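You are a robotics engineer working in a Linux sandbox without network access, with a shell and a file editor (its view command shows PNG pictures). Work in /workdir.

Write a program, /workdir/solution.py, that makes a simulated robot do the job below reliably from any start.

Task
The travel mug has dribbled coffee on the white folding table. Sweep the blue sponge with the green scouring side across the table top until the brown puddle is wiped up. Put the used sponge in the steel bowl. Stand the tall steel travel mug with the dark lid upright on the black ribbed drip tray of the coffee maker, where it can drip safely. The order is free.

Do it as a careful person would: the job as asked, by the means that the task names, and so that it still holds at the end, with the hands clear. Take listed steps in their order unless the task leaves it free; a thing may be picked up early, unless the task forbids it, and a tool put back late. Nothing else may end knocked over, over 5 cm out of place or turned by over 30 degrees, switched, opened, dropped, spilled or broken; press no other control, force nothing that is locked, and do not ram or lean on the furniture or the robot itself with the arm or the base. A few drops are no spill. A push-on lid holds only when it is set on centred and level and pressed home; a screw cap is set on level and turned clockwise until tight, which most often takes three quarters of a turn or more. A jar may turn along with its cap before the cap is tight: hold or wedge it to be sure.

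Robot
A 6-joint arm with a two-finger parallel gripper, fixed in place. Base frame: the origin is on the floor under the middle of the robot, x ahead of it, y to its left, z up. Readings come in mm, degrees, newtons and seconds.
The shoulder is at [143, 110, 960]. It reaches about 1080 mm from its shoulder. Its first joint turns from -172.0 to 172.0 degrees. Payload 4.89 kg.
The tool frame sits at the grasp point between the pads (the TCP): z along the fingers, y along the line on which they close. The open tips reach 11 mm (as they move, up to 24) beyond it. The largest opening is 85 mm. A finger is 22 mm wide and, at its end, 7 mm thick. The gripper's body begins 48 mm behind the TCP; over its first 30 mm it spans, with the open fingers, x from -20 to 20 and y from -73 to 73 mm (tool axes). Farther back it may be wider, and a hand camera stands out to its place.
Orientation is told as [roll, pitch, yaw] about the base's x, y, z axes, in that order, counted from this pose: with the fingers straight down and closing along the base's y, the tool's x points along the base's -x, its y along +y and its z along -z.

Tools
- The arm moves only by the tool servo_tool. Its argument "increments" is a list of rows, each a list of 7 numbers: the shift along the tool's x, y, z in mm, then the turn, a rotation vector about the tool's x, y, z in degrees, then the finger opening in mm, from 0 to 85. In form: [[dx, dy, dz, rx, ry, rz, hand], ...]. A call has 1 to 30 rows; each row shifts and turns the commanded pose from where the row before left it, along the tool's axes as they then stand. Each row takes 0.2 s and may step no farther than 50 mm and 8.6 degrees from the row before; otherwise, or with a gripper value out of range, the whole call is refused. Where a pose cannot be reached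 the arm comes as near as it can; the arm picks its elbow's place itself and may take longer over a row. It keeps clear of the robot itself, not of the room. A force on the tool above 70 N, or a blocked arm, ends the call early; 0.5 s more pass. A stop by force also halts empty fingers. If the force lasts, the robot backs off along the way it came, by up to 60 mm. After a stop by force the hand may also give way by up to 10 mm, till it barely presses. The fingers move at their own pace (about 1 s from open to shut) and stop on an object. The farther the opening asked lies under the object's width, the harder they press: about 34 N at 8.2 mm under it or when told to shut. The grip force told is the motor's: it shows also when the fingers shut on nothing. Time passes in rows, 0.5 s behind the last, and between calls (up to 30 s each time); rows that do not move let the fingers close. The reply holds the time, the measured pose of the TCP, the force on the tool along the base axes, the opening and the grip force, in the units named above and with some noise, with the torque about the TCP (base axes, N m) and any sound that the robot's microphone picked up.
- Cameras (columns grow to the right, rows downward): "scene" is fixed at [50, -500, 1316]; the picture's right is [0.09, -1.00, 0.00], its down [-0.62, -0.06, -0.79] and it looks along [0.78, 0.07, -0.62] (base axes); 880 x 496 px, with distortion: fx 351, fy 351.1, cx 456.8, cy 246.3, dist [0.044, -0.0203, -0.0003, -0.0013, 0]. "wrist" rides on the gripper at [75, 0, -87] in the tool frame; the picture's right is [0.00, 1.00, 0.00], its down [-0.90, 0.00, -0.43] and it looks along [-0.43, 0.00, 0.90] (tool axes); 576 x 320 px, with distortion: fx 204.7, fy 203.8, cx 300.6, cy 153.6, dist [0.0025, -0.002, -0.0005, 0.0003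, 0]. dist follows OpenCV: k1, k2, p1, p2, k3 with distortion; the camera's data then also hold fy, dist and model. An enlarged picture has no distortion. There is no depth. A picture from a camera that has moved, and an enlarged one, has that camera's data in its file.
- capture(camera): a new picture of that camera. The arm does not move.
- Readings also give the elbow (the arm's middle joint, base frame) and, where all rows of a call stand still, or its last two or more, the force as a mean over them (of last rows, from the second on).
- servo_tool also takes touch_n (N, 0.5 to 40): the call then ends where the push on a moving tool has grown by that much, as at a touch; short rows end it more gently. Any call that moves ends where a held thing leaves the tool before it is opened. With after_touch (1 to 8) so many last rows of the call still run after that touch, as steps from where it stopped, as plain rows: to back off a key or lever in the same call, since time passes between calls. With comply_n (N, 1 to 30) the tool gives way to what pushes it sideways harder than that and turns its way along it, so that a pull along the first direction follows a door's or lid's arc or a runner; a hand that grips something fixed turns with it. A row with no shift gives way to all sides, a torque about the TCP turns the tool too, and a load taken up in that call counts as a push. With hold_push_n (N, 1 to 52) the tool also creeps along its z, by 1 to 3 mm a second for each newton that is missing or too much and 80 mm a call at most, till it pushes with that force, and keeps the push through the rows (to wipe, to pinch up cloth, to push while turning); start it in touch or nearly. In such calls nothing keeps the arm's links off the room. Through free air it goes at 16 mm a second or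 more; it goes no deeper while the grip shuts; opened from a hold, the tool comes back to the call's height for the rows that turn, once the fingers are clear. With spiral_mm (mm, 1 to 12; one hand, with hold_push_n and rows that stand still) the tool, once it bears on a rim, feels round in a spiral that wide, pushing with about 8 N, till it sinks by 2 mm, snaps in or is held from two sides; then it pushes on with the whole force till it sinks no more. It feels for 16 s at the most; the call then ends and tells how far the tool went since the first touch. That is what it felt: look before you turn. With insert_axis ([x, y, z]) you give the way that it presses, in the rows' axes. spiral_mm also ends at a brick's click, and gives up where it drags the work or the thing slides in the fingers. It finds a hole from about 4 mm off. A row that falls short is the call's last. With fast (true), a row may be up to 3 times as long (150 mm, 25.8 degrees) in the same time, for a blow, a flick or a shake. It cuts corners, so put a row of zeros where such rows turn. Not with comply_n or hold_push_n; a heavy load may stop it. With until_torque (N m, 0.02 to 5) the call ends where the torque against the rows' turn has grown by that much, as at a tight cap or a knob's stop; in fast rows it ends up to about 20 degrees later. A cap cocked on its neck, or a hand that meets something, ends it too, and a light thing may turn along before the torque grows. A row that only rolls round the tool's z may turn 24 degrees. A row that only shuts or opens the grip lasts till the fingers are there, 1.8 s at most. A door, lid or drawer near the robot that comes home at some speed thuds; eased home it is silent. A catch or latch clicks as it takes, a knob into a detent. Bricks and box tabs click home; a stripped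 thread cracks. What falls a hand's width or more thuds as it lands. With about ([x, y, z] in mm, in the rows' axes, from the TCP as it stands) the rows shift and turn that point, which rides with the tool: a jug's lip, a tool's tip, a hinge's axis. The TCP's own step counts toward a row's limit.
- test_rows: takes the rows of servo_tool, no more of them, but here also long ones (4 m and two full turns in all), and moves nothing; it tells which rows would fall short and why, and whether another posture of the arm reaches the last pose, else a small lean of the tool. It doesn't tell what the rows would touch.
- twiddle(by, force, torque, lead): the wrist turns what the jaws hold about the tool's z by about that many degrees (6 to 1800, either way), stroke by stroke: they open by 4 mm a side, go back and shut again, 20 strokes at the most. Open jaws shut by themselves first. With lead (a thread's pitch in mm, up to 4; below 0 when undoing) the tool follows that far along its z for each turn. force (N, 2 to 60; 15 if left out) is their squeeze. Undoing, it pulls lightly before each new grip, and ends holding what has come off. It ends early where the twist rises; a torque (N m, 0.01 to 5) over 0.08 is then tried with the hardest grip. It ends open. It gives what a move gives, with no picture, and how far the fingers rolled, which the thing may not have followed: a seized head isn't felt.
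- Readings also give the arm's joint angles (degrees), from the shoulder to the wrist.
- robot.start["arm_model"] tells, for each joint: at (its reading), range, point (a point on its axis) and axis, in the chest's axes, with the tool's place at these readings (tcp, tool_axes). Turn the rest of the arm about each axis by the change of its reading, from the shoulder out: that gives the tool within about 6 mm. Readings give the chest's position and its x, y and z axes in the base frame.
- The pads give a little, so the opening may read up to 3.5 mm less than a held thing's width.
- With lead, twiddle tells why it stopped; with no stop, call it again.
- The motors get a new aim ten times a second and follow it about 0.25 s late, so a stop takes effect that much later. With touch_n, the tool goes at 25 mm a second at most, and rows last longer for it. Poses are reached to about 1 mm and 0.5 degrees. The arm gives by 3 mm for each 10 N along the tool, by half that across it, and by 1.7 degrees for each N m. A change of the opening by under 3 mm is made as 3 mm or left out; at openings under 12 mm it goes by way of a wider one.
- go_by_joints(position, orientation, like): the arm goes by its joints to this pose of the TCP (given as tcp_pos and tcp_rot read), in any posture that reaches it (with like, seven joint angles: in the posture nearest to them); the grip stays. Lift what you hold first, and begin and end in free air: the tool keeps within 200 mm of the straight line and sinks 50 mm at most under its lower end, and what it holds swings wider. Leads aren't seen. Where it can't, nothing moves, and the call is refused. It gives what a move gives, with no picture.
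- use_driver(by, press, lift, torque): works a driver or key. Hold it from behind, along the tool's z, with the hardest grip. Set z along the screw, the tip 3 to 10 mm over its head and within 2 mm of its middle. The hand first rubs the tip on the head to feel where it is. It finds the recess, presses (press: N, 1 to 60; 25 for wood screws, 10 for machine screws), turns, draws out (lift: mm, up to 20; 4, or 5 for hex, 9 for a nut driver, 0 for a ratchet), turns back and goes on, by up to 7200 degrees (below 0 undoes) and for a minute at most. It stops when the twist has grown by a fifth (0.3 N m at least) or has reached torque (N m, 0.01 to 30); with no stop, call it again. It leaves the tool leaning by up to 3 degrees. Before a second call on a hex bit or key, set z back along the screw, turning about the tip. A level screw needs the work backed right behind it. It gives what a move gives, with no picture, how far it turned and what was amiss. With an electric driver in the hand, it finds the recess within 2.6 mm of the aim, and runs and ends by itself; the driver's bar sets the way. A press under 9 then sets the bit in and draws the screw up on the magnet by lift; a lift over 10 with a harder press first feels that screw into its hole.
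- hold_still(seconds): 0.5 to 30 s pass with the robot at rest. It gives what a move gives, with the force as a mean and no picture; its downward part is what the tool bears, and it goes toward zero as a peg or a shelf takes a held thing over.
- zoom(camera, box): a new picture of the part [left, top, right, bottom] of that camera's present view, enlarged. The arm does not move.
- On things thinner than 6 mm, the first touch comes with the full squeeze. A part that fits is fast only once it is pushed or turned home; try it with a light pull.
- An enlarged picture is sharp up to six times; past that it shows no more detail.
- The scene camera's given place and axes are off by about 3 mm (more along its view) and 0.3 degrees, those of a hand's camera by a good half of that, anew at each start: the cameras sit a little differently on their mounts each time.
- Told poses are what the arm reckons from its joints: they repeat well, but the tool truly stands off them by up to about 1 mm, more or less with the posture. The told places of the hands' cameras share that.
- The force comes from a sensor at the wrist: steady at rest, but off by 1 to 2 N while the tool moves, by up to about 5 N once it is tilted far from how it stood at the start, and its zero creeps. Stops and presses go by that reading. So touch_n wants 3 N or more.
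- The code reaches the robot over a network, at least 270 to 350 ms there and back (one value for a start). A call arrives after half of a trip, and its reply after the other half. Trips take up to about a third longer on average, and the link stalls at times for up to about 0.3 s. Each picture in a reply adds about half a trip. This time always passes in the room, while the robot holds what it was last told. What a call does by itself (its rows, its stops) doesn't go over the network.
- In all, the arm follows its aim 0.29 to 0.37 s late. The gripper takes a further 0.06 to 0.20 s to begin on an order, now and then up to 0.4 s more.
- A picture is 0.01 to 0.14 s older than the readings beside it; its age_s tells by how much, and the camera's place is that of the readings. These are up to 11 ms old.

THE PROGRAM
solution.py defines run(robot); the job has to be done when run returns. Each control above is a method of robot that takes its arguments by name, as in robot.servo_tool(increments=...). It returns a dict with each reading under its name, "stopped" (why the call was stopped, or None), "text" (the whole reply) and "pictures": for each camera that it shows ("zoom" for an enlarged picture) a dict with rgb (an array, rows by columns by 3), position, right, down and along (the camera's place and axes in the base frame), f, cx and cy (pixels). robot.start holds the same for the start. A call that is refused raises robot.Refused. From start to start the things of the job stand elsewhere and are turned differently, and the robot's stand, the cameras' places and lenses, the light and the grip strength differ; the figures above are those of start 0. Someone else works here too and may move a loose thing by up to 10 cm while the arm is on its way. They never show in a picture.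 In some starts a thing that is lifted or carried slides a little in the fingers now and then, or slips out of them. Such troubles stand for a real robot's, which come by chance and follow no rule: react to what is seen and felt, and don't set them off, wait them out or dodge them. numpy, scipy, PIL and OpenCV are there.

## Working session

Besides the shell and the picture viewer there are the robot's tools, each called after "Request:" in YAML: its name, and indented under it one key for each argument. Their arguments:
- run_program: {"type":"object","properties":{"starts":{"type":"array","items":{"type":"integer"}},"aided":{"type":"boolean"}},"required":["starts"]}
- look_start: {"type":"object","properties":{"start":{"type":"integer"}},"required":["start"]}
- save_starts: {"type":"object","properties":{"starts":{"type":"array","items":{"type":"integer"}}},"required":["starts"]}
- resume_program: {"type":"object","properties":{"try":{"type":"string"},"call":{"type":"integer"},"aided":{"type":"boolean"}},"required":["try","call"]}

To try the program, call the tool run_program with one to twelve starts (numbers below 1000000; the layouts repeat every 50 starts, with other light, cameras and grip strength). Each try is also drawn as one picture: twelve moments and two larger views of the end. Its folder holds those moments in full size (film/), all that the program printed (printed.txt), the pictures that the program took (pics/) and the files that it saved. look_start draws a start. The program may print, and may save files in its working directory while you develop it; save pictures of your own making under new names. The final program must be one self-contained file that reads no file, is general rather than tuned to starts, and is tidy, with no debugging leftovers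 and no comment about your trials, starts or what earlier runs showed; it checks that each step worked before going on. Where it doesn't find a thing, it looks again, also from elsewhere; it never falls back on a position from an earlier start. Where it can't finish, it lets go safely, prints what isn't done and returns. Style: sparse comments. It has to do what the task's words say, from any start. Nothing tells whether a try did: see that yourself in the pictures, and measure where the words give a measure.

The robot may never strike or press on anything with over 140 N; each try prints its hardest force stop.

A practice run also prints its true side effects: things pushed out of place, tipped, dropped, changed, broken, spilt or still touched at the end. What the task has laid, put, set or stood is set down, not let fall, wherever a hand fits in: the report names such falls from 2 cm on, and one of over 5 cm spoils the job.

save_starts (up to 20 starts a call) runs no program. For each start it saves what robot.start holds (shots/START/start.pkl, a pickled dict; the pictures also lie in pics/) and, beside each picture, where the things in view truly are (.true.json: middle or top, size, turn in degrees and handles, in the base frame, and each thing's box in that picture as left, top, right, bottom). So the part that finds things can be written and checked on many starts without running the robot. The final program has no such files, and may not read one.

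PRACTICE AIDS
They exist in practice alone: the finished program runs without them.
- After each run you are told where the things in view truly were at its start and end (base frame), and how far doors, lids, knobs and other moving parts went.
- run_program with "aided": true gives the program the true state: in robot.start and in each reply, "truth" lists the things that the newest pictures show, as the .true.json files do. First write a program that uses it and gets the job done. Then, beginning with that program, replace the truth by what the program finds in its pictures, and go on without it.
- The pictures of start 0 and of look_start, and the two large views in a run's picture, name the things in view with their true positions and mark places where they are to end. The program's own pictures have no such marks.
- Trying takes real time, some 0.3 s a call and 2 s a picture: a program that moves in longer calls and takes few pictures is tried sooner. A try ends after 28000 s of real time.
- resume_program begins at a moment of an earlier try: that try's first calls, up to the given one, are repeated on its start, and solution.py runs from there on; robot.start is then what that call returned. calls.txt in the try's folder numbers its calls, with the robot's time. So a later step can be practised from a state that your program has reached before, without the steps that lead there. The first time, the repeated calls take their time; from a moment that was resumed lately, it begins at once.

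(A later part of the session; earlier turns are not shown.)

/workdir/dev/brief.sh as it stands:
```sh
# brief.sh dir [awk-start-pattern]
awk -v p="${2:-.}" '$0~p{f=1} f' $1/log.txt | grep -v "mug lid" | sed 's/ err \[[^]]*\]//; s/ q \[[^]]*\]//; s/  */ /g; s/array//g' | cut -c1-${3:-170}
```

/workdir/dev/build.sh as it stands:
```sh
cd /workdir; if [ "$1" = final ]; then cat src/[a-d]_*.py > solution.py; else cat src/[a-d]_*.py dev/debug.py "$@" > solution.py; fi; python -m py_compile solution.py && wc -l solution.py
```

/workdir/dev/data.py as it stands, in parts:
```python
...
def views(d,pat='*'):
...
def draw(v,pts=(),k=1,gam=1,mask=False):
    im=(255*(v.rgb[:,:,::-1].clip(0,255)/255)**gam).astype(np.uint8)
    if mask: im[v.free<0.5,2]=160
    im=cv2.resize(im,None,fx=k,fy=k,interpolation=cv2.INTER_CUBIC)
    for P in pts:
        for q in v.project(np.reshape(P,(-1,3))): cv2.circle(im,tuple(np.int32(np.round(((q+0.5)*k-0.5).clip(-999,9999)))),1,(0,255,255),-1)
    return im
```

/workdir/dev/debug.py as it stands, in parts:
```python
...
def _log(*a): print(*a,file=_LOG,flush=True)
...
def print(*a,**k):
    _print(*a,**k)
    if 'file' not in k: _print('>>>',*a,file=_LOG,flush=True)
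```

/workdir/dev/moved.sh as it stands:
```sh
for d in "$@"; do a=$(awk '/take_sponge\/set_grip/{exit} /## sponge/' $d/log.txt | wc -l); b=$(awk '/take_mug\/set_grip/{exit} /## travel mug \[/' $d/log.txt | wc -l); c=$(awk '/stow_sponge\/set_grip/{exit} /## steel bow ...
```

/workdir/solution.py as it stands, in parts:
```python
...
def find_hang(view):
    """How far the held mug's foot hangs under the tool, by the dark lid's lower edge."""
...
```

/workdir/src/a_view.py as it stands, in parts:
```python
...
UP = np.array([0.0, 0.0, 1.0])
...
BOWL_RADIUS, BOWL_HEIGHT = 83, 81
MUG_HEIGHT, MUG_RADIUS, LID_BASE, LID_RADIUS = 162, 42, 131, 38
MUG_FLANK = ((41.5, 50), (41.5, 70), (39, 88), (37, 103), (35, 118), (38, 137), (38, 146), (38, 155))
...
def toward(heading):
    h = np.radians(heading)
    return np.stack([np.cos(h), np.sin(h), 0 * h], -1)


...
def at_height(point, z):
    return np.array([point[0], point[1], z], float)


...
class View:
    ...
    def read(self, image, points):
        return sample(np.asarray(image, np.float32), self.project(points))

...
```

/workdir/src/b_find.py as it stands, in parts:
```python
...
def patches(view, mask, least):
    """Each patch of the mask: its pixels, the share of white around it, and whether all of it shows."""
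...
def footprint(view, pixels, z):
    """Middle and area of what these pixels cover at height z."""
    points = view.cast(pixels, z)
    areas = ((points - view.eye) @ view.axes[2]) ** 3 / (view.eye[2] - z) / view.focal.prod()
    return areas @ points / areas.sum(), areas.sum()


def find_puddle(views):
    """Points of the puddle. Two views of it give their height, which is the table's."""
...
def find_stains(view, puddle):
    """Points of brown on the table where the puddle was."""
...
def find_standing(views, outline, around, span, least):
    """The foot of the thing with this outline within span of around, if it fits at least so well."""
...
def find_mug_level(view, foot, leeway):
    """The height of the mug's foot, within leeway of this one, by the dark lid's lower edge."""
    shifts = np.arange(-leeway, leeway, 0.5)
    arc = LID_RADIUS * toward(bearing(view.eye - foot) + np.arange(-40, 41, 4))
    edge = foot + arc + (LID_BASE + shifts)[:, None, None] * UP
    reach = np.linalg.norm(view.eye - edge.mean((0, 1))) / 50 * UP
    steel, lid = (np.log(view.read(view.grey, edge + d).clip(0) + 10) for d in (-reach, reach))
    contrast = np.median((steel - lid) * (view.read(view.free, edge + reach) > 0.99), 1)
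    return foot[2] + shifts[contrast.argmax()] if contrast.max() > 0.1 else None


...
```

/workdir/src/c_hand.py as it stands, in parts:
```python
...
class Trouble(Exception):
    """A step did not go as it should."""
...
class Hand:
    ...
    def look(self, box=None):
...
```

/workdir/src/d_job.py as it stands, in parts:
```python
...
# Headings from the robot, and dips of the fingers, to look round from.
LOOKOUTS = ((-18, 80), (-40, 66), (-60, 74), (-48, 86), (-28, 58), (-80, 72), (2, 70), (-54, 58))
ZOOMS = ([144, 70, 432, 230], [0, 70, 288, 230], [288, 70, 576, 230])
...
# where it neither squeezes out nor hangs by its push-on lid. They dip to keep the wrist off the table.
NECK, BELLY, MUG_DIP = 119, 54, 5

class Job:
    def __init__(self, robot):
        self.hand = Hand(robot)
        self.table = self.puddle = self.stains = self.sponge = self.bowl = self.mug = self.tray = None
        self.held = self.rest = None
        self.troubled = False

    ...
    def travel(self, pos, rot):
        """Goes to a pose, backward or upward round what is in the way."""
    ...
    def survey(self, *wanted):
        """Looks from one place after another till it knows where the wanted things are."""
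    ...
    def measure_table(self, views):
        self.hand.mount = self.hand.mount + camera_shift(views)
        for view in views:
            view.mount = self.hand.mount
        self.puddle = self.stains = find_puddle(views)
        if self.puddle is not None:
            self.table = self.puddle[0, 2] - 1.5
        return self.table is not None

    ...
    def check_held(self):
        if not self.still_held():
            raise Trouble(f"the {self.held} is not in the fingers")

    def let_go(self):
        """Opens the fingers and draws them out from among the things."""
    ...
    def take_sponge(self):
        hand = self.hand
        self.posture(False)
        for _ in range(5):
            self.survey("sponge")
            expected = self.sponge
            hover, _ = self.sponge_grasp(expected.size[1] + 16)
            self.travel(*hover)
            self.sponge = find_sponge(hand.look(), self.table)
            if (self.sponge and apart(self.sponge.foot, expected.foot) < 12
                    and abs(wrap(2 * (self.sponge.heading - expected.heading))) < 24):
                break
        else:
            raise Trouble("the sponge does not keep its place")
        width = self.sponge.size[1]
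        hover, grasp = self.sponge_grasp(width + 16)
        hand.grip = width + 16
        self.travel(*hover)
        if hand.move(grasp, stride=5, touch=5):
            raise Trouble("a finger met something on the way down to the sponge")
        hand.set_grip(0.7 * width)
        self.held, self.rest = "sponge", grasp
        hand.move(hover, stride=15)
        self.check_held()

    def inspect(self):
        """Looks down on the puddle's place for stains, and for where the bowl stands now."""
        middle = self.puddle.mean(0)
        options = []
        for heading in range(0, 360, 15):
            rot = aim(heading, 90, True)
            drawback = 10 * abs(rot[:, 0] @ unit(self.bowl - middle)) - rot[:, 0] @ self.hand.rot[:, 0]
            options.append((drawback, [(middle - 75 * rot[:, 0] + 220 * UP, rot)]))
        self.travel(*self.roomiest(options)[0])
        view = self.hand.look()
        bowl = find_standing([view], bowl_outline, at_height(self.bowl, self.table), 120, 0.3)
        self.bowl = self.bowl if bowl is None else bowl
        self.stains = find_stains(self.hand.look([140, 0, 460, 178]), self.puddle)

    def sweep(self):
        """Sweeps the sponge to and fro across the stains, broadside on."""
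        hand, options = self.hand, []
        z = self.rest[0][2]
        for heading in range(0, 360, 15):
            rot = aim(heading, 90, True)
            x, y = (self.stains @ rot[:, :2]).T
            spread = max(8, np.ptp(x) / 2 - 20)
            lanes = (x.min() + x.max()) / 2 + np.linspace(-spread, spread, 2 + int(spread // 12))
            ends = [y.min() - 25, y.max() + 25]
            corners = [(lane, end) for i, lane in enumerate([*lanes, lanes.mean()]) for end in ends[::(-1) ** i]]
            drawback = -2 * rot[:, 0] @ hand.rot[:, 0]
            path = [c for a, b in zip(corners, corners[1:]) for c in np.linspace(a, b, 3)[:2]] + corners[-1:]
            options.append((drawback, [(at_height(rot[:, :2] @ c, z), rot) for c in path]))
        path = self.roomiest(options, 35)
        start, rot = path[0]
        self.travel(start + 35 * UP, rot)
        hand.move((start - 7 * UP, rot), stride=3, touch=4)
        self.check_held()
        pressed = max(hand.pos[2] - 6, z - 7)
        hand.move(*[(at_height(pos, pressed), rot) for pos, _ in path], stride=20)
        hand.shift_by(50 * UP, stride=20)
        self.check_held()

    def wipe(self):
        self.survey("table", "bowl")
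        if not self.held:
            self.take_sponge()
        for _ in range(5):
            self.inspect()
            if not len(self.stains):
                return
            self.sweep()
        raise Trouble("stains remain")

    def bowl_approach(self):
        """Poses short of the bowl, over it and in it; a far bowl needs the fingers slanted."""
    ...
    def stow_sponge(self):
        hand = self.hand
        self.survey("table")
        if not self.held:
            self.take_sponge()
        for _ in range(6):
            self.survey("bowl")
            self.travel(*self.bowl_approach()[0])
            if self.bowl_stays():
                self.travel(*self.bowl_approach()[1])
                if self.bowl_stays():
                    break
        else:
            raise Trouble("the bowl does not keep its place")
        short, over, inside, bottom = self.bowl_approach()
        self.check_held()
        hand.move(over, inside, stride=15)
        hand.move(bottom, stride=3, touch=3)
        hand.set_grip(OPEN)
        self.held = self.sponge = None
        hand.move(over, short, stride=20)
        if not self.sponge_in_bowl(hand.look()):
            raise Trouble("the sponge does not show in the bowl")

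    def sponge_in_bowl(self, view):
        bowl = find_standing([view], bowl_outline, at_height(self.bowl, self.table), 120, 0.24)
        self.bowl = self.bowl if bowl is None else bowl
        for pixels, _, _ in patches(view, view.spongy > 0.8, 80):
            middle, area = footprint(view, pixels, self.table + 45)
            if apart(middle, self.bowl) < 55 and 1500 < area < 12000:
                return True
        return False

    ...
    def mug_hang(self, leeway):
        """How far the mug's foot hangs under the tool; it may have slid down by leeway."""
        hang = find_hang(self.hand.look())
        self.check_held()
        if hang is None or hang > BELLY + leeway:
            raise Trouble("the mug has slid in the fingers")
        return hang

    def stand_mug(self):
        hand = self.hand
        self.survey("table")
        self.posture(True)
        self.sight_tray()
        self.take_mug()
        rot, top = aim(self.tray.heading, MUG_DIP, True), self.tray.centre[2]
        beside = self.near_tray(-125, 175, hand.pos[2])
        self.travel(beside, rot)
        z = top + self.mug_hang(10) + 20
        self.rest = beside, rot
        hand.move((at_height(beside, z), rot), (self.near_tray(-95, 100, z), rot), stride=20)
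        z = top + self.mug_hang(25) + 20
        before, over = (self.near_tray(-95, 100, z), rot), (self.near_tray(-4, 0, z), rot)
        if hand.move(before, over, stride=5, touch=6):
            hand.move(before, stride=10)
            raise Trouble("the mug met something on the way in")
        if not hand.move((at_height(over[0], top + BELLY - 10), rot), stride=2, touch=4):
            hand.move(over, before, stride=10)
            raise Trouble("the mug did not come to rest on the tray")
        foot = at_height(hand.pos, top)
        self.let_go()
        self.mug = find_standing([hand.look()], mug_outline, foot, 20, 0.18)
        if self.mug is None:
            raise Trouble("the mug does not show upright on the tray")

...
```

```bash
cd /workdir; python - <<'E'
def sub(f,a,b):
    s=open(f).read(); assert s.count(a)==1,(f,a,s.count(a)); open(f,'w').write(s.replace(a,b))
A,B,C,D=('src/a_view.py','src/b_find.py','src/c_hand.py','src/d_job.py')
sub(A,'= 162, 42, 131, 38','= 163, 42, 133, 38')
sub(B,'if contrast.max() > 0.1 else None','if contrast.max() > 0.15 else None')
sub(D,'''        hang = find_hang(self.hand.look())
        self.check_held()
        if hang is None or hang > BELLY + leeway:
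            raise Trouble("the mug has slid in the fingers")
        return hang
''','''        view = self.hand.look()
        self.check_held()
        level = find_mug_level(view, view.tcp - (BELLY + 15) * UP, 30)
        if level is None or view.tcp[2] - level > BELLY + leeway:
            raise Trouble("the mug has slid in the fingers")
        return view.tcp[2] - level
''')
sub(D,'self.mug_hang(10)','self.mug_hang(14)')
sub(D,'''        foot = at_height(hand.pos, top)
        self.let_go()
        self.mug = find_standing([hand.look()], mug_outline, foot, 20, 0.18)
        if self.mug is None:
''','''        self.mug = at_height(hand.pos, top)
        self.let_go()
        if find_mug_level(hand.look(), self.mug, 10) is None:
            self.mug = None
''')
sub(D,'NECK, BELLY, MUG_DIP = 119, 54, 5','NECK, BELLY, MUG_DIP = 119, 55, 5')
sub(D,'LOOKOUTS = ((-18, 80), (-40, 66), (-60, 74), (-48, 86), (-28, 58), (-80, 72), (2, 70), (-54, 58))','LOOKOUTS = ((-16, 82), (-38, 86), (-62, 74), (-78, 72), (-48, 62), (-26, 62), (2, 74), (-56, 88))')
sub(D,'[(middle - 75 * rot[:, 0] + 220 * UP, rot)]','[(middle - 68 * rot[:, 0] + 240 * UP, rot)]')
sub(D,'''        self.survey("table")
        if not self.held:
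            self.take_sponge()
        for _ in range(6):''','''        self.survey("table", "bowl")
        if not self.held:
            self.travel(*self.bowl_approach()[0])
            if self.sponge_in_bowl():
                return
            self.take_sponge()
        for _ in range(6):''')
sub(D,'if not self.sponge_in_bowl(hand.look()):','if not self.sponge_in_bowl():')
sub(D,'''    def sponge_in_bowl(self, view):
''','''    def sponge_in_bowl(self):
        view = self.hand.look()
''')
E
cat > dev/fake.py <<'E'

_lr=Job.look_round
def _look_round(s):
    _lr(s); rng=np.random.default_rng(int(abs(s.sponge.foot[0]*10)))
    d=lambda: 95*toward(rng.uniform(0,360))
    s.sponge=s.sponge._replace(foot=s.sponge.foot+d(),heading=s.sponge.heading+rng.uniform(-40,40)); s.bowl=s.bowl+d(); s.mug=s.mug+d()
    _log('FAKED',s.sponge.foot,s.bowl,s.mug)
Job.look_round=_look_round
_wp=Job.wipe
def _wipe(s):
    _wp(s)
    for i in range(2):
        s.stains=s.puddle; s.sweep(); s.inspect()
Job.wipe=_wipe
E
sh dev/build.sh dev/fake.py
```

```text
1019 solution.py
```

Request:
run_program:
  starts: [54,58,65,66,73,79]
  aided: true

```text
start 54: the program ran to its end; ended at 240 s after 128 calls; force stops 0; side effects: none; picture: runs/017_start54/film.png
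truly, at the start (base frame, mm): sponge middle [421.0, -425.0, 736.0]; steel bowl middle [778.0, -222.0, 760.0], turned 129.0 degrees; travel mug middle [622.0, -523.0, 806.0], turned 135.0 degrees; coffee maker drip tray top [357.0, -724.0, 820.0], turned -135.0 degrees; coffee maker lid middle [356.0, -723.0, 1128.0], turned to -0.0 degrees (shut 0.0, open 80.0); small cup key middle [462.0, -762.0, 1146.0], slid to -0.0 (shut 0.0, open 2.0); medium cup key middle [428.0, -795.0, 1146.0], slid to -0.0 (shut 0.0, open 2.0); pod coffee maker middle [363.0, -807.0, 971.0], turned -135.0 degrees; large cup key middle [395.0, -828.0, 1146.0], slid to -0.0 (shut 0.0, open 2.0); travel mug lid middle [622.0, -523.0, 874.0], turned 135.0 degrees; coffee maker power key middle [506.0, -795.0, 1146.0], slid to -0.0 (shut 0.0, open 2.0); coffee pod middle [308.0, -710.0, 750.0], turned 172.0 degrees; coffee pod middle [258.0, -760.0, 750.0], turned -151.0 degrees; silicone trivet middle [580.0, -523.0, 723.0], turned 135.0 degrees
truly, at the end (base frame, mm): sponge middle [780.0, -222.0, 754.0]; steel bowl middle [778.0, -222.0, 760.0], turned 129.0 degrees; travel mug middle [358.0, -724.0, 900.0], turned 135.0 degrees; coffee maker drip tray top [357.0, -724.0, 820.0], turned -135.0 degrees; coffee maker lid middle [356.0, -723.0, 1128.0], turned to -0.0 degrees (shut 0.0, open 80.0); travel mug lid middle [358.0, -724.0, 968.0], turned 135.0 degrees; small cup key middle [462.0, -762.0, 1146.0], slid to -0.0 (shut 0.0, open 2.0); coffee pod middle [358.0, -660.0, 750.0], turned 135.0 degrees; pod coffee maker middle [363.0, -807.0, 971.0], turned -135.0 degrees; medium cup key middle [428.0, -795.0, 1146.0], slid to -0.0 (shut 0.0, open 2.0); coffee maker power key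 middle [506.0, -795.0, 1146.0], slid to -0.0 (shut 0.0, open 2.0); silicone trivet middle [580.0, -523.0, 723.0], turned 135.0 degrees; large cup key middle [395.0, -828.0, 1146.0], slid to -0.0 (shut 0.0, open 2.0); coffee pod middle [308.0, -710.0, 750.0], turned 172.0 degrees
truly, parts that move: coffee maker lid turns from 0 (shut) to 80 (open) degrees: -0 at the start, -0 to -0 on the way, -0 at the end; small cup key slides from 0 (shut) to 2 (open) mm: -0 at the start, -0 to -0 on the way, -0 at the end; medium cup key slides from 0 (shut) to 2 (open) mm: -0 at the start, -0 to -0 on the way, -0 at the end; large cup key slides from 0 (shut) to 2 (open) mm: -0 at the start, -0 to -0 on the way, -0 at the end; coffee maker power key slides from 0 (shut) to 2 (open) mm: -0 at the start, -0 to -0 on the way, -0 at the end; microwave time dial turns from 0 (shut) to 270 (open) degrees: 0 at the start, 0 to 0 on the way, 0 at the end; microwave start key slides from 0 (shut) to 2 (open) mm: -0 at the start, -0 to -0 on the way, -0 at the end; pod drawer slides from 0 (shut) to 240 (open) mm: 0 at the start, 0 to 0 on the way, 0 at the end
Done.

start 58: the program ran to its end; ended at 246 s after 124 calls; force stops 0; side effects: none; picture: runs/017_start58/film.png
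truly, at the start (base frame, mm): sponge middle [229.0, -544.0, 736.0]; steel bowl middle [758.0, -242.0, 760.0], turned 152.0 degrees; travel mug middle [658.0, -559.0, 806.0], turned 135.0 degrees; coffee maker drip tray top [393.0, -760.0, 820.0], turned -135.0 degrees
truly, at the end (base frame, mm): sponge middle [761.0, -245.0, 756.0]; steel bowl middle [758.0, -242.0, 760.0], turned 152.0 degrees; travel mug middle [392.0, -764.0, 900.0], turned 135.0 degrees; coffee maker drip tray top [393.0, -760.0, 820.0], turned -135.0 degrees; coffee maker lid middle [391.0, -758.0, 1128.0], turned to -0.0 degrees (shut 0.0, open 80.0); travel mug lid middle [392.0, -764.0, 968.0], turned 135.0 degrees; small cup key middle [497.0, -797.0, 1146.0], slid to -0.0 (shut 0.0, open 2.0); coffee pod middle [394.0, -695.0, 750.0], turned 135.0 degrees; medium cup key middle [464.0, -830.0, 1146.0], slid to -0.0 (shut 0.0, open 2.0); pod coffee maker middle [398.0, -842.0, 971.0], turned -135.0 degrees; silicone trivet middle [615.0, -559.0, 723.0], turned 135.0 degrees; coffee pod middle [344.0, -745.0, 750.0], turned 172.0 degrees
truly, parts that move: pod drawer slides from 0 (shut) to 240 (open) mm: 0 at the start, 0 to 0 on the way, 0 at the end; microwave start key slides from 0 (shut) to 2 (open) mm: -0 at the start, -0 to -0 on the way, -0 at the end; microwave stop key slides from 0 (shut) to 2 (open) mm: -0 at the start, -0 to -0 on the way, -0 at the end; coffee maker lid turns from 0 (shut) to 80 (open) degrees: -0 at the start, -0 to -0 on the way, -0 at the end; small cup key slides from 0 (shut) to 2 (open) mm: -0 at the start, -0 to -0 on the way, -0 at the end; medium cup key slides from 0 (shut) to 2 (open) mm: -0 at the start, -0 to -0 on the way, -0 at the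 end
Done.

start 65: the program ran to its end; ended at 228 s after 128 calls; force stops 0; side effects: none; picture: runs/017_start65/film.png
truly, at the start (base frame, mm): sponge middle [546.0, -467.0, 736.0]; steel bowl middle [851.0, -313.0, 760.0], turned 174.0 degrees; travel mug middle [693.0, -594.0, 806.0], turned 135.0 degrees; coffee maker drip tray top [428.0, -795.0, 820.0], turned -135.0 degrees; coffee maker lid middle [426.0, -793.0, 1128.0], turned to -0.0 degrees (shut 0.0, open 80.0)
truly, at the end (base frame, mm): sponge middle [853.0, -314.0, 755.0]; steel bowl middle [851.0, -313.0, 760.0], turned 174.0 degrees; travel mug middle [428.0, -795.0, 900.0], turned 135.0 degrees; coffee maker drip tray top [428.0, -795.0, 820.0], turned -135.0 degrees; coffee maker lid middle [426.0, -793.0, 1128.0], turned to -0.0 degrees (shut 0.0, open 80.0); travel mug lid middle [428.0, -795.0, 968.0], turned 135.0 degrees; coffee pod middle [429.0, -730.0, 750.0], turned 135.0 degrees; small cup key middle [532.0, -832.0, 1146.0], slid to -0.0 (shut 0.0, open 2.0); medium cup key middle [499.0, -866.0, 1146.0], slid to -0.0 (shut 0.0, open 2.0); pod coffee maker middle [433.0, -878.0, 971.0], turned -135.0 degrees; coffee pod middle [379.0, -781.0, 750.0], turned 172.0 degrees; silicone trivet middle [651.0, -594.0, 723.0], turned 135.0 degrees
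truly, parts that move: coffee maker lid turns from 0 (shut) to 80 (open) degrees: -0 at the start, -0 to -0 on the way, -0 at the end; pod drawer slides from 0 (shut) to 240 (open) mm: 0 at the start, 0 to 0 on the way, 0 at the end; microwave time dial turns from 0 (shut) to 270 (open) degrees: 0 at the start, 0 to 0 on the way, 0 at the end; microwave start key slides from 0 (shut) to 2 (open) mm: -0 at the start, -0 to -0 on the way, -0 at the end; microwave stop key slides from 0 (shut) to 2 (open) mm: -0 at the start, -0 to -0 on the way, -0 at the end; medium cup key slides from 0 (shut) to 2 (open) mm: -0 at the start, -0 to -0 on the way, -0 at the end; large cup key slides from 0 (shut) to 2 (open) mm: -0 at the start, -0 to -0 on the way, -0 at the end; small cup key slides from 0 (shut) to 2 (open) mm: -0 at the start, -0 to -0 on the way, -0 at the end
Done.

start 66: the program ran to its end; ended at 250 s after 132 calls; force stops 0; side effects: none; picture: runs/017_start66/film.png
truly, at the start (base frame, mm): sponge middle [350.0, -419.0, 736.0]; steel bowl middle [750.0, -243.0, 760.0], turned 47.0 degrees; travel mug middle [622.0, -523.0, 806.0], turned 135.0 degrees; coffee maker drip tray top [357.0, -724.0, 820.0], turned -135.0 degrees; coffee maker lid middle [356.0, -723.0, 1128.0], turned to -0.0 degrees (shut 0.0, open 80.0); small cup key middle [462.0, -762.0, 1146.0], slid to -0.0 (shut 0.0, open 2.0); pod coffee maker middle [363.0, -807.0, 971.0], turned -135.0 degrees; coffee maker water tank middle [343.0, -913.0, 932.0], turned -135.0 degrees; travel mug lid middle [622.0, -523.0, 874.0], turned 135.0 degrees; pod drawer stand middle [371.0, -824.0, 759.0], turned -135.0 degrees; pod drawer middle [343.0, -795.0, 735.0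], slid to 0.0 (shut 0.0, open 240.0)
truly, at the end (base frame, mm): sponge middle [753.0, -246.0, 755.0]; steel bowl middle [750.0, -243.0, 760.0], turned 48.0 degrees; travel mug middle [357.0, -728.0, 900.0], turned 135.0 degrees; coffee maker drip tray top [357.0, -724.0, 820.0], turned -135.0 degrees; coffee maker lid middle [356.0, -723.0, 1128.0], turned to -0.0 degrees (shut 0.0, open 80.0); travel mug lid middle [357.0, -728.0, 968.0], turned 135.0 degrees; small cup key middle [462.0, -762.0, 1146.0], slid to -0.0 (shut 0.0, open 2.0); coffee pod middle [358.0, -660.0, 750.0], turned 135.0 degrees; pod coffee maker middle [363.0, -807.0, 971.0], turned -135.0 degrees; medium cup key middle [428.0, -795.0, 1146.0], slid to -0.0 (shut 0.0, open 2.0); silicone trivet middle [580.0, -523.0, 723.0], turned 135.0 degrees; coffee pod middle [308.0, -710.0, 750.0], turned 172.0 degrees
truly, parts that move: coffee maker lid turns from 0 (shut) to 80 (open) degrees: -0 at the start, -0 to -0 on the way, -0 at the end; small cup key slides from 0 (shut) to 2 (open) mm: -0 at the start, -0 to -0 on the way, -0 at the end; pod drawer slides from 0 (shut) to 240 (open) mm: 0 at the start, 0 to 0 on the way, 0 at the end; microwave time dial turns from 0 (shut) to 270 (open) degrees: 0 at the start, 0 to 0 on the way, 0 at the end; microwave start key slides from 0 (shut) to 2 (open) mm: -0 at the start, -0 to -0 on the way, -0 at the end; microwave stop key slides from 0 (shut) to 2 (open) mm: -0 at the start, -0 to -0 on the way, -0 at the end; medium cup key slides from 0 (shut) to 2 (open) mm: -0 at the start, -0 to -0 on the way, -0 at the end
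Done.

start 73: the program ran to its end; ended at 230 s after 124 calls; force stops 0; side effects: none; picture: runs/017_start73/film.png
truly, at the start (base frame, mm): sponge middle [400.0, -300.0, 736.0]; steel bowl middle [740.0, -113.0, 760.0], turned 128.0 degrees; travel mug middle [622.0, -523.0, 806.0], turned 135.0 degrees; coffee maker drip tray top [357.0, -724.0, 820.0], turned -135.0 degrees; microwave time dial middle [863.0, -1.0, 892.0], turned to 0.0 degrees (shut 0.0, open 270.0); microwave start key middle [848.0, -23.0, 812.0], slid to -0.0 (shut 0.0, open 2.0); microwave stop key middle [884.0, 14.0, 812.0], slid to -0.0 (shut 0.0, open 2.0)
truly, at the end (base frame, mm): sponge middle [744.0, -116.0, 755.0]; steel bowl middle [740.0, -113.0, 760.0], turned 128.0 degrees; travel mug middle [357.0, -727.0, 900.0], turned 135.0 degrees; coffee maker drip tray top [357.0, -724.0, 820.0], turned -135.0 degrees; coffee maker lid middle [356.0, -723.0, 1128.0], turned to -0.0 degrees (shut 0.0, open 80.0); travel mug lid middle [357.0, -727.0, 968.0], turned 135.0 degrees; small cup key middle [462.0, -762.0, 1146.0], slid to -0.0 (shut 0.0, open 2.0); coffee pod middle [359.0, -660.0, 750.0], turned 135.0 degrees; pod coffee maker middle [363.0, -807.0, 971.0], turned -135.0 degrees; medium cup key middle [429.0, -795.0, 1146.0], slid to -0.0 (shut 0.0, open 2.0); silicone trivet middle [580.0, -523.0, 723.0], turned 135.0 degrees; coffee pod middle [308.0, -710.0, 750.0], turned 172.0 degrees
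truly, parts that move: microwave time dial turns from 0 (shut) to 270 (open) degrees: 0 at the start, 0 to 0 on the way, 0 at the end; microwave start key slides from 0 (shut) to 2 (open) mm: -0 at the start, -0 to -0 on the way, -0 at the end; microwave stop key slides from 0 (shut) to 2 (open) mm: -0 at the start, -0 to -0 on the way, -0 at the end; coffee maker lid turns from 0 (shut) to 80 (open) degrees: -0 at the start, -0 to -0 on the way, -0 at the end; microwave door turns from 0 (shut) to 95 (open) degrees: 0 at the start, 0 to 0 on the way, 0 at the end; pod drawer slides from 0 (shut) to 240 (open) mm: 0 at the start, 0 to 0 on the way, 0 at the end; small cup key slides from 0 (shut) to 2 (open) mm: -0 at the start, -0 to -0 on the way, -0 at the end; medium cup key slides from 0 (shut) to 2 (open) mm: -0 at the start, -0 to -0 on the way, -0 at the end
Done.

start 79: the program ran to its end; ended at 227 s after 124 calls; force stops 0; side effects: none; picture: runs/017_start79/film.png
truly, at the start (base frame, mm): sponge middle [463.0, -480.0, 736.0]; steel bowl middle [915.0, -400.0, 760.0], turned 126.0 degrees; travel mug middle [728.0, -559.0, 806.0], turned 135.0 degrees; coffee maker drip tray top [463.0, -760.0, 820.0], turned -135.0 degrees; coffee maker lid middle [462.0, -758.0, 1128.0], turned to -0.0 degrees (shut 0.0, open 80.0)
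truly, at the end (base frame, mm): sponge middle [920.0, -407.0, 754.0]; steel bowl middle [915.0, -401.0, 760.0], turned 126.0 degrees; travel mug middle [462.0, -758.0, 900.0], turned 135.0 degrees; coffee maker drip tray top [463.0, -760.0, 820.0], turned -135.0 degrees; travel mug lid middle [462.0, -758.0, 968.0], turned 135.0 degrees; coffee maker lid middle [462.0, -758.0, 1128.0], turned to -0.0 degrees (shut 0.0, open 80.0); coffee pod middle [465.0, -695.0, 750.0], turned 135.0 degrees; small cup key middle [568.0, -797.0, 1146.0], slid to -0.0 (shut 0.0, open 2.0); pod coffee maker middle [469.0, -842.0, 971.0], turned -135.0 degrees; medium cup key middle [535.0, -830.0, 1146.0], slid to -0.0 (shut 0.0, open 2.0); coffee pod middle [414.0, -745.0, 750.0], turned 172.0 degrees; large cup key middle [501.0, -863.0, 1146.0], slid to -0.0 (shut 0.0, open 2.0)
truly, parts that move: coffee maker lid turns from 0 (shut) to 80 (open) degrees: -0 at the start, -0 to -0 on the way, -0 at the end; small cup key slides from 0 (shut) to 2 (open) mm: -0 at the start, -0 to -0 on the way, -0 at the end; medium cup key slides from 0 (shut) to 2 (open) mm: -0 at the start, -0 to -0 on the way, -0 at the end; pod drawer slides from 0 (shut) to 240 (open) mm: 0 at the start, 0 to 0 on the way, 0 at the end; microwave time dial turns from 0 (shut) to 270 (open) degrees: 0 at the start, 0 to 0 on the way, 0 at the end; microwave start key slides from 0 (shut) to 2 (open) mm: -0 at the start, -0 to -0 on the way, -0 at the end; microwave stop key slides from 0 (shut) to 2 (open) mm: -0 at the start, -0 to -0 on the way, -0 at the end; large cup key slides from 0 (shut) to 2 (open) mm: -0 at the start, -0 to -0 on the way, -0 at the end
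Done.
```

```bash
cd /workdir; sh dev/moved.sh runs/017* | cut -c1-110; python - <<'E'
import sys; sys.path.insert(0,'dev')
from data import *
rows=[]
for d in sorted(glob.glob('runs/017*'))[:3]:
    V=list(views(d,'*inspectZ').values()); r=[]
    for v in V[-3:]:
        f=cv2.resize(draw(v),(400,222),interpolation=cv2.INTER_AREA).astype(np.float32); r.append(np.clip(128+5*(f-np.median(f[20:110,150:250].reshape(-1,3),0)),0,255).astype(np.uint8))
    rows.append(np.hstack(r))
cv2.imwrite('/tmp/a.png',np.vstack(rows))
E
```

```text
runs/017_start54 sponge:1 mug:1 bowl:1 lookouts:4 sweeps:3 stains:7417 0 0 0  sponge-rel: 24 24 24 20 17 16 24
runs/017_start58 sponge:1 mug:1 bowl:1 lookouts:3 sweeps:3 stains:7729 0 0 0  sponge-rel: 25 24 24 21 18 17 24
runs/017_start65 sponge:1 mug:1 bowl:1 lookouts:4 sweeps:3 stains:7780 0 0 0  sponge-rel: 26 26 25 22 18 17 26
runs/017_start66 sponge:1 mug:1 bowl:1 lookouts:5 sweeps:3 stains:7928 0 0 0  sponge-rel: 24 25 24 21 17 17 24
runs/017_start73 sponge:1 mug:1 bowl:1 lookouts:3 sweeps:3 stains:7573 0 0 0  sponge-rel: 24 24 23 20 16 16 23
runs/017_start79 sponge:1 mug:1 bowl:1 lookouts:3 sweeps:3 stains:7630 0 0 0  sponge-rel: 24 24 24 21 18 18 25
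```

View /tmp/a.png

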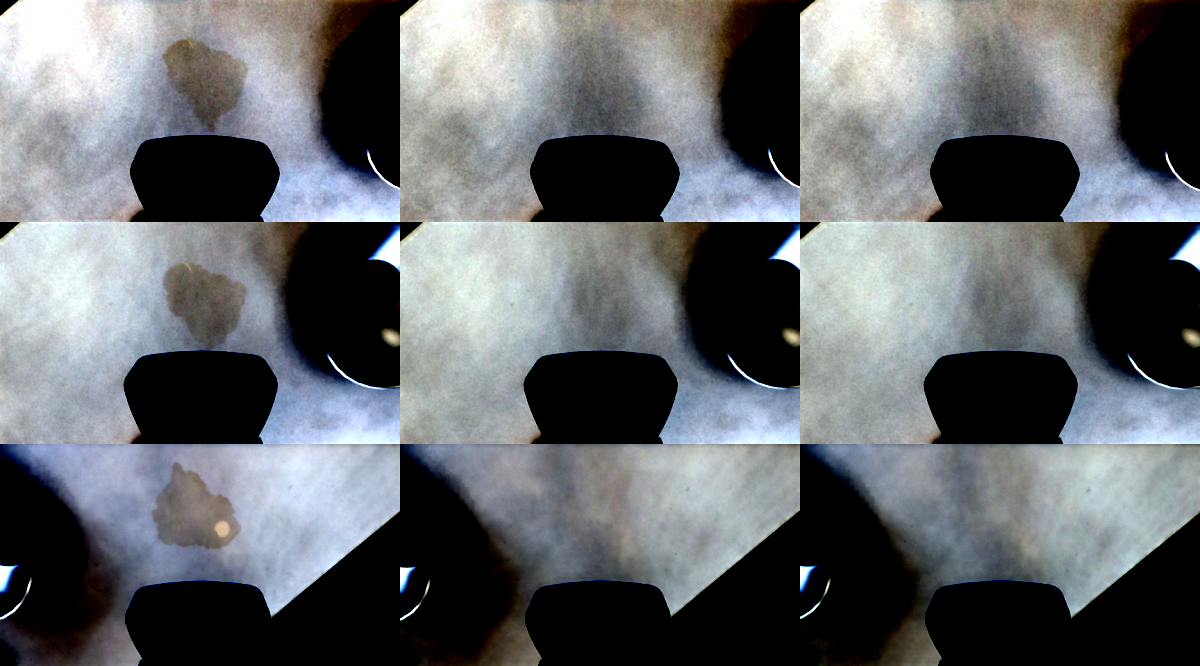

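```bash
cd /workdir; python - <<'E'
def sub(f,a,b):
    s=open(f).read(); assert s.count(a)==1,(f,a,s.count(a)); open(f,'w').write(s.replace(a,b))
D='src/d_job.py'
sub(D,'self.table = self.puddle = self.stains = self.sponge','self.table = self.puddle = self.sponge')
sub(D,'self.puddle = self.stains = find_puddle(views)','self.puddle = find_puddle(views)')
sub(D,'''        self.stains = find_stains(self.hand.look([140, 0, 460, 178]), self.puddle)
''','''        return find_stains(self.hand.look([140, 0, 460, 178]), self.puddle)
''')
sub(D,'''    def sweep(self):
        """Sweeps the sponge to and fro across the stains, broadside on."""''','''    def sweep(self, points):
        """Sweeps the sponge to and fro across these points, broadside on."""''')
sub(D,'(self.stains @ rot[:, :2]).T','(points @ rot[:, :2]).T')
sub(D,'''    def wipe(self):
''','''    def wipe(self):
        """Sweeps till no brown shows, and twice at least, for a film too faint to show."""
''')
sub(D,'''        for _ in range(5):
            self.inspect()
            if not len(self.stains):
                return
            self.sweep()
''','''        for sweeps in range(6):
            stains = self.inspect()
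            if sweeps >= 2 and not len(stains):
                return
            self.sweep(np.vstack([self.puddle, stains]))
''')
E
sed -n '1,215p' src/d_job.py; for s in 54 65 66; do sh dev/brief.sh runs/017_start$s | awk '/FAKED/{exit} /find_/' | cut -c1-110; echo; done
```

```text
# ---------------------------------------------------------------- the job

# Headings from the robot, and dips of the fingers, to look round from.
LOOKOUTS = ((-16, 82), (-38, 86), (-62, 74), (-78, 72), (-48, 62), (-26, 62), (2, 74), (-56, 88))
ZOOMS = ([144, 70, 432, 230], [0, 70, 288, 230], [288, 70, 576, 230])
CARRIED = {None: [], "sponge": [(x, 0, 20, 27) for x in (-22, 0, 22)], "mug": [(x, 0, 0, 43) for x in (70, 25, -20)]}
# The mug nearly fills the open fingers. They enter at its neck and go down to the straight belly,
# where it neither squeezes out nor hangs by its push-on lid. They dip to keep the wrist off the table.
NECK, BELLY, MUG_DIP = 119, 55, 5


class Job:
    def __init__(self, robot):
        self.hand = Hand(robot)
        self.table = self.puddle = self.sponge = self.bowl = self.mug = self.tray = None
        self.held = self.rest = None
        self.troubled = False

    # -- keeping clear

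    def room(self, pos, rot, gap=None, ignore=None):
        """The least distance from the hand, with what it holds, to the things that stand about."""
        spheres = np.vstack([hand_spheres(gap or self.hand.grip), *CARRIED[self.held]])
        centres, gaps = pos + spheres[:, :3] @ rot.T, [np.full(len(spheres), 999.0)]
        for name, radius, height in (("bowl", BOWL_RADIUS + 2, BOWL_HEIGHT), ("mug", MUG_RADIUS, MUG_HEIGHT)):
            foot = getattr(self, name)
            if foot is not None and name not in (ignore, self.held):
                out, up = np.linalg.norm((centres - foot)[:, :2], axis=1), centres[:, 2] - foot[2] - height
                gaps.append(box_distance(np.c_[out - radius, up]))
                if name == "bowl":
                    gaps[-1] = np.maximum(gaps[-1], np.hypot(out, up) - radius - 6)
        if self.tray is not None:
            axes = np.array([toward(self.tray.heading), toward(self.tray.heading + 90), UP])
            local = (centres - at_height(self.tray.centre, self.table)) @ axes.T
            gaps += [box_distance(np.maximum(low - local, local - high)) for low, high in MACHINE]
        return (np.min(gaps, 0) - spheres[:, 3]).min()

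    def roomiest(self, options, enough=25, **how):
        """Of these (drawback, poses) options, the poses that are in reach and leave the most room."""
        def merit(option):
            return min(enough, *(self.room(*pose, **how) for pose in option[1])) - option[0]

        for _, poses in sorted(options, key=merit, reverse=True):
            if self.hand.steps(poses, 1000):
                return poses
        raise NoWay("no way to reach it")

    def travel(self, pos, rot):
        """Goes to a pose, backward or upward round what is in the way."""
        start, turned = self.hand.pose
        wanted = min(20, self.room(start, turned) - 1, self.room(pos, rot) - 1)
        back = -toward(bearing(start + pos))
        routes = [[(pos, rot)]]
        for up, away in sorted(product((0, 60, 130, 220), (0, 70, 140, 220)), key=lambda d: 2 * d[0] + d[1])[1:]:
            first, last = (start + up * UP + away * back, turned), (pos + up * UP + away * back, rot)
            routes += [[*via, (pos, rot)] for via in ([first], [last], [first, last])]
        for route in routes:
            steps = self.hand.steps(route, 15)
            if steps and all(self.room(*step) >= wanted for step in steps) and self.hand.reaches(steps):
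                return self.hand.move(*route, stride={None: 40, "sponge": 30, "mug": 20}[self.held])
        raise NoWay("no clear way")

    def posture(self, flipped):
        """Turns the wrist over: flipped, it holds the fingers level with the camera above them."""
        if self.hand.flipped != flipped:
            poses = {False: (530 * toward(-40) + 1090 * UP, aim(-45, 90)),
                     True: (620 * toward(-40) + 1070 * UP, aim(-42, 10, True))}
            self.travel(*poses[not flipped])
            self.hand.change_posture(*poses[flipped], flipped)

    # -- looking round

    def survey(self, *wanted):
        """Looks from one place after another till it knows where the wanted things are."""
        hand, views = self.hand, []
        for heading, dip in LOOKOUTS:
            if all(getattr(self, name) is not None for name in wanted):
                return
            rot = aim(heading, dip - 48, True) if hand.flipped else aim(heading, dip)
            try:
                self.travel(550 * toward(heading) + 1090 * UP, rot)
            except NoWay:
                continue
            views.append(hand.look())
            if self.table is None and (len(views) < 3 or not self.measure_table(views)):
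                continue
            for view in reversed(views):
                if self.sponge is None and "sponge" in wanted:
                    self.sponge = find_sponge(view, self.table)
            middle = at_height(700 * toward(-35), self.table)
            for name, outline in (("bowl", bowl_outline), ("mug", mug_outline)):
                if getattr(self, name) is None and name in wanted:
                    setattr(self, name, find_standing(views[-3:], outline, middle, 550, 0.33))
            for box in ZOOMS:
                if self.tray is None and "tray" in wanted:
                    self.tray = find_tray(hand.look(box), self.table)
        missing = [name for name in wanted if getattr(self, name) is None]
        if missing:
            raise NotFound("not found: " + ", ".join(missing))

    def measure_table(self, views):
        self.hand.mount = self.hand.mount + camera_shift(views)
        for view in views:
            view.mount = self.hand.mount
        self.puddle = find_puddle(views)
        if self.puddle is not None:
            self.table = self.puddle[0, 2] - 1.5
        return self.table is not None

    def look_round(self):
        self.survey("table", "sponge", "bowl", "mug", "tray")

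    # -- holding

    def still_held(self):
        return self.hand.gap > self.hand.grip + 0.3 and self.hand.squeeze > 1.5

    def check_held(self):
        if not self.still_held():
            raise Trouble(f"the {self.held} is not in the fingers")

    def let_go(self):
        """Opens the fingers and draws them out from among the things."""
        hand, was_held, self.held = self.hand, self.held, None
        hand.set_grip(OPEN)
        if self.table is not None and hand.pos[2] < self.table + 260:
            if was_held == "mug":
                hand.shift_by(34 * UP - 12 * hand.rot[:, 2], stride=6, rest=0)
            for distance in (100, 60):
                with suppress(NoWay):
                    return hand.shift_by(-distance * hand.rot[:, 2], stride=15)

    def put_down(self):
        """Lowers what is held onto its place of rest, or else straight down, and lets go."""
        hand = self.hand
        if self.rest:
            self.travel(at_height(self.rest[0], hand.pos[2]), self.rest[1])
        lowest = self.table + (BELLY - 10 if self.held == "mug" else 26)
        hand.shift_by((lowest - hand.pos[2]) * UP, stride=3, touch=3)
        if self.held == "mug":
            self.mug = at_height(hand.pos, self.table)
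        self.let_go()

    def recover(self, keep=None):
        """After trouble: frees the hand, unless it still holds the thing to keep."""
        self.hand.move(rest=2)
        if not self.held:
            self.let_go()
        elif not self.still_held():
            setattr(self, self.held, None)
            self.let_go()
        elif self.held != keep:
            self.put_down()

    # -- the sponge

    def sponge_grasp(self, opening):
        foot, heading, size = self.sponge
        grasp = foot + max(33, size[2] - 15) * UP
        options = []
        for side, lean, slide in product((0, 180), (0, -8, 8, -15, 15), (0, -12, 12)):
            rot = aim(heading + side, 90) @ Rotation.from_euler("x", lean, degrees=True).as_matrix()
            pos = grasp + slide * rot[:, 0]
            drawback = 0.4 * abs(lean) + 0.3 * abs(slide) + 2 * (toward(heading + side) @ foot < 0)
            options.append((drawback, [(pos - d * rot[:, 2], rot) for d in (70, 35, 0)]))
        return self.roomiest(options, 12, gap=opening)[::2]

    def take_sponge(self):
        hand = self.hand
        self.posture(False)
        for _ in range(5):
            self.survey("sponge")
            expected = self.sponge
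            hover, _ = self.sponge_grasp(expected.size[1] + 16)
            self.travel(*hover)
            self.sponge = find_sponge(hand.look(), self.table)
            if (self.sponge and apart(self.sponge.foot, expected.foot) < 12
                    and abs(wrap(2 * (self.sponge.heading - expected.heading))) < 24):
                break
        else:
            raise Trouble("the sponge does not keep its place")
        width = self.sponge.size[1]
        hover, grasp = self.sponge_grasp(width + 16)
        hand.grip = width + 16
        self.travel(*hover)
        if hand.move(grasp, stride=5, touch=5):
            raise Trouble("a finger met something on the way down to the sponge")
        hand.set_grip(0.7 * width)
        self.held, self.rest = "sponge", grasp
        hand.move(hover, stride=15)
        self.check_held()

    def inspect(self):
        """Looks down on the puddle's place for stains, and for where the bowl stands now."""
        middle = self.puddle.mean(0)
        options = []
        for heading in range(0, 360, 15):
            rot = aim(heading, 90, True)
            drawback = 10 * abs(rot[:, 0] @ unit(self.bowl - middle)) - rot[:, 0] @ self.hand.rot[:, 0]
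            options.append((drawback, [(middle - 68 * rot[:, 0] + 240 * UP, rot)]))
        self.travel(*self.roomiest(options)[0])
        view = self.hand.look()
        bowl = find_standing([view], bowl_outline, at_height(self.bowl, self.table), 120, 0.3)
        self.bowl = self.bowl if bowl is None else bowl
        return find_stains(self.hand.look([140, 0, 460, 178]), self.puddle)

    def sweep(self, points):
        """Sweeps the sponge to and fro across these points, broadside on."""
        hand, options = self.hand, []
        z = self.rest[0][2]
        for heading in range(0, 360, 15):
            rot = aim(heading, 90, True)
            x, y = (points @ rot[:, :2]).T
 find_puddle ('pts', 1835, ([ 538.2, -257.4, 721.6])) [] 0.0 s
 find_sponge [([ 418.3, -422.6, 720.1]), 252.22, [90, 60, 32]] [0.9, 0.9, 0.78] 0.2 s
 find_standing bowl_outline [ 776.6 -222.4 718.4] [0.48, 0.22, 0.18, 0.19] 2.0 s
 find_standing mug_outline [ 618.8 -522.4 725.2] [0.61, 0.21, 0.19, 0.18] 1.6 s
 find_tray [([ 357.6, -725.6, 818.2]), -45.58] [0.74] 0.8 s

 find_puddle ('pts', 1864, ([ 608.2, -329. , 723.6])) [] 0.1 s
 find_sponge [([ 543.2, -467.4, 722.1]), 44.09, [90, 60, 32]] [0.9, 0.9, 0.83] 0.2 s
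 find_standing bowl_outline [ 848.4 -313.9 722. ] [0.5, 0.23, 0.23, 0.18] 1.9 s
 find_standing mug_outline [ 689.9 -595.7 725.9] [0.6, 0.21, 0.2, 0.2] 3.1 s
 find_tray [([ 419.1, -804. , 821.7]), -46.66] [0.64] 0.8 s

 find_puddle ('pts', 1909, ([ 538.5, -258.3, 722.4])) [] 0.0 s
 find_sponge None [] 0.0 s
 find_sponge [([ 349.2, -419.1, 720.9]), 123.5, [90, 60, 32]] [0.87, 0.87, 0.65] 0.2 s
 find_standing bowl_outline [ 748. -243. 721.2] [0.51, 0.21, 0.22, 0.22] 2.0 s
 find_standing mug_outline [ 621.1 -523.3 725.8] [0.6, 0.21, 0.19, 0.2] 1.6 s
 find_tray [([ 358.8, -726. , 819.9]), -45.49] [0.74] 0.7 s
```

```bash
cd /workdir; python - <<'E'
import sys; sys.path.insert(0,'dev')
from data import *
rows=[]
for s in (54,65,66):
    V=list(views(f'runs/017_start{s}','*survey').values())[:4]
    for v in V: print(s,v.tag,[(len(p),round(w,2),bool(h),footprint(v,p,720)[0][:2]) for p,w,h in patches(v,v.brown,40) if w>0.4])
    rows.append(np.hstack([cv2.resize(draw(v,mask=True),(432,240),interpolation=cv2.INTER_AREA) for v in V]))
cv2.imwrite('/tmp/a.png',np.vstack(rows))
E
```

```text
54 00_survey [(923, np.float64(1.0), True, array([ 540. , -259.2])), (10111, np.float64(0.52), False, array([  806.3, -1084.3])), (2363, np.float64(0.88), False, array([1153.2, -474.5]))]
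54 01_survey [(437, np.float64(0.57), False, array([  39.7, -773.9])), (912, np.float64(1.0), True, array([ 541.1, -259.3])), (4654, np.float64(0.67), False, array([ 903.6, -708. ]))]
54 02_survey [(674, np.float64(1.0), False, array([ 557.2, -276.2])), (964, np.float64(0.42), False, array([-217.8, -951.3])), (9849, np.float64(0.74), False, array([1291.5, -644.7])), (105, np.float64(0.64), True, array([ -357. , -1305.7])), (1586, np.float64(0.49), False, array([  873.7, -1097.3]))]
54 05_survey [(920, np.float64(1.0), True, array([ 539.6, -258.4])), (10336, np.float64(0.54), False, array([  809.6, -1083. ])), (2590, np.float64(0.87), False, array([1162.9, -479.2]))]
65 00_survey [(623, np.float64(1.0), True, array([ 609.4, -330.2])), (2065, np.float64(0.48), False, array([1177.6,  483. ])), (6004, np.float64(0.47), False, array([  852.7, -1212. ])), (1181, np.float64(0.98), False, array([1188.8, -528.8]))]
65 01_survey [(901, np.float64(0.53), False, array([  58.7, -806.8])), (662, np.float64(1.0), True, array([ 611.8, -332.5])), (717, np.float64(0.53), False, array([ 826.8, -878.4])), (960, np.float64(0.76), False, array([1021.4, -640.2]))]
65 02_survey [(1241, np.float64(1.0), True, array([ 613.4, -335. ])), (6445, np.float64(0.82), False, array([1350.1, -667.4])), (87, np.float64(0.52), True, array([ -310.9, -1354.5]))]
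65 05_survey [(625, np.float64(1.0), True, array([ 607.5, -328.9])), (2079, np.float64(0.48), False, array([1183.4,  492.3])), (6336, np.float64(0.49), False, array([  861. , -1214.7])), (984, np.float64(1.0), False, array([1173. , -525.5]))]
66 00_survey [(962, np.float64(1.0), True, array([ 541.9, -260.7])), (9184, np.float64(0.48), False, array([  806.3, -1104.5])), (2336, np.float64(0.9), False, array([1144.2, -484.6]))]
66 01_survey [(1625, np.float64(0.68), False, array([  70.7, -827.3])), (947, np.float64(1.0), True, array([ 542.8, -259.5])), (4352, np.float64(0.68), False, array([ 895.8, -718.4]))]
66 02_survey [(701, np.float64(1.0), False, array([ 558.5, -276.1])), (9962, np.float64(0.77), False, array([1309.6, -647.1])), (1354, np.float64(0.52), False, array([  887.8, -1116.2]))]
66 05_survey [(965, np.float64(1.0), True, array([ 541. , -259.5])), (9847, np.float64(0.49), False, array([  814.5, -1099.8])), (3222, np.float64(0.83), False, array([1190.6, -502.5]))]
```

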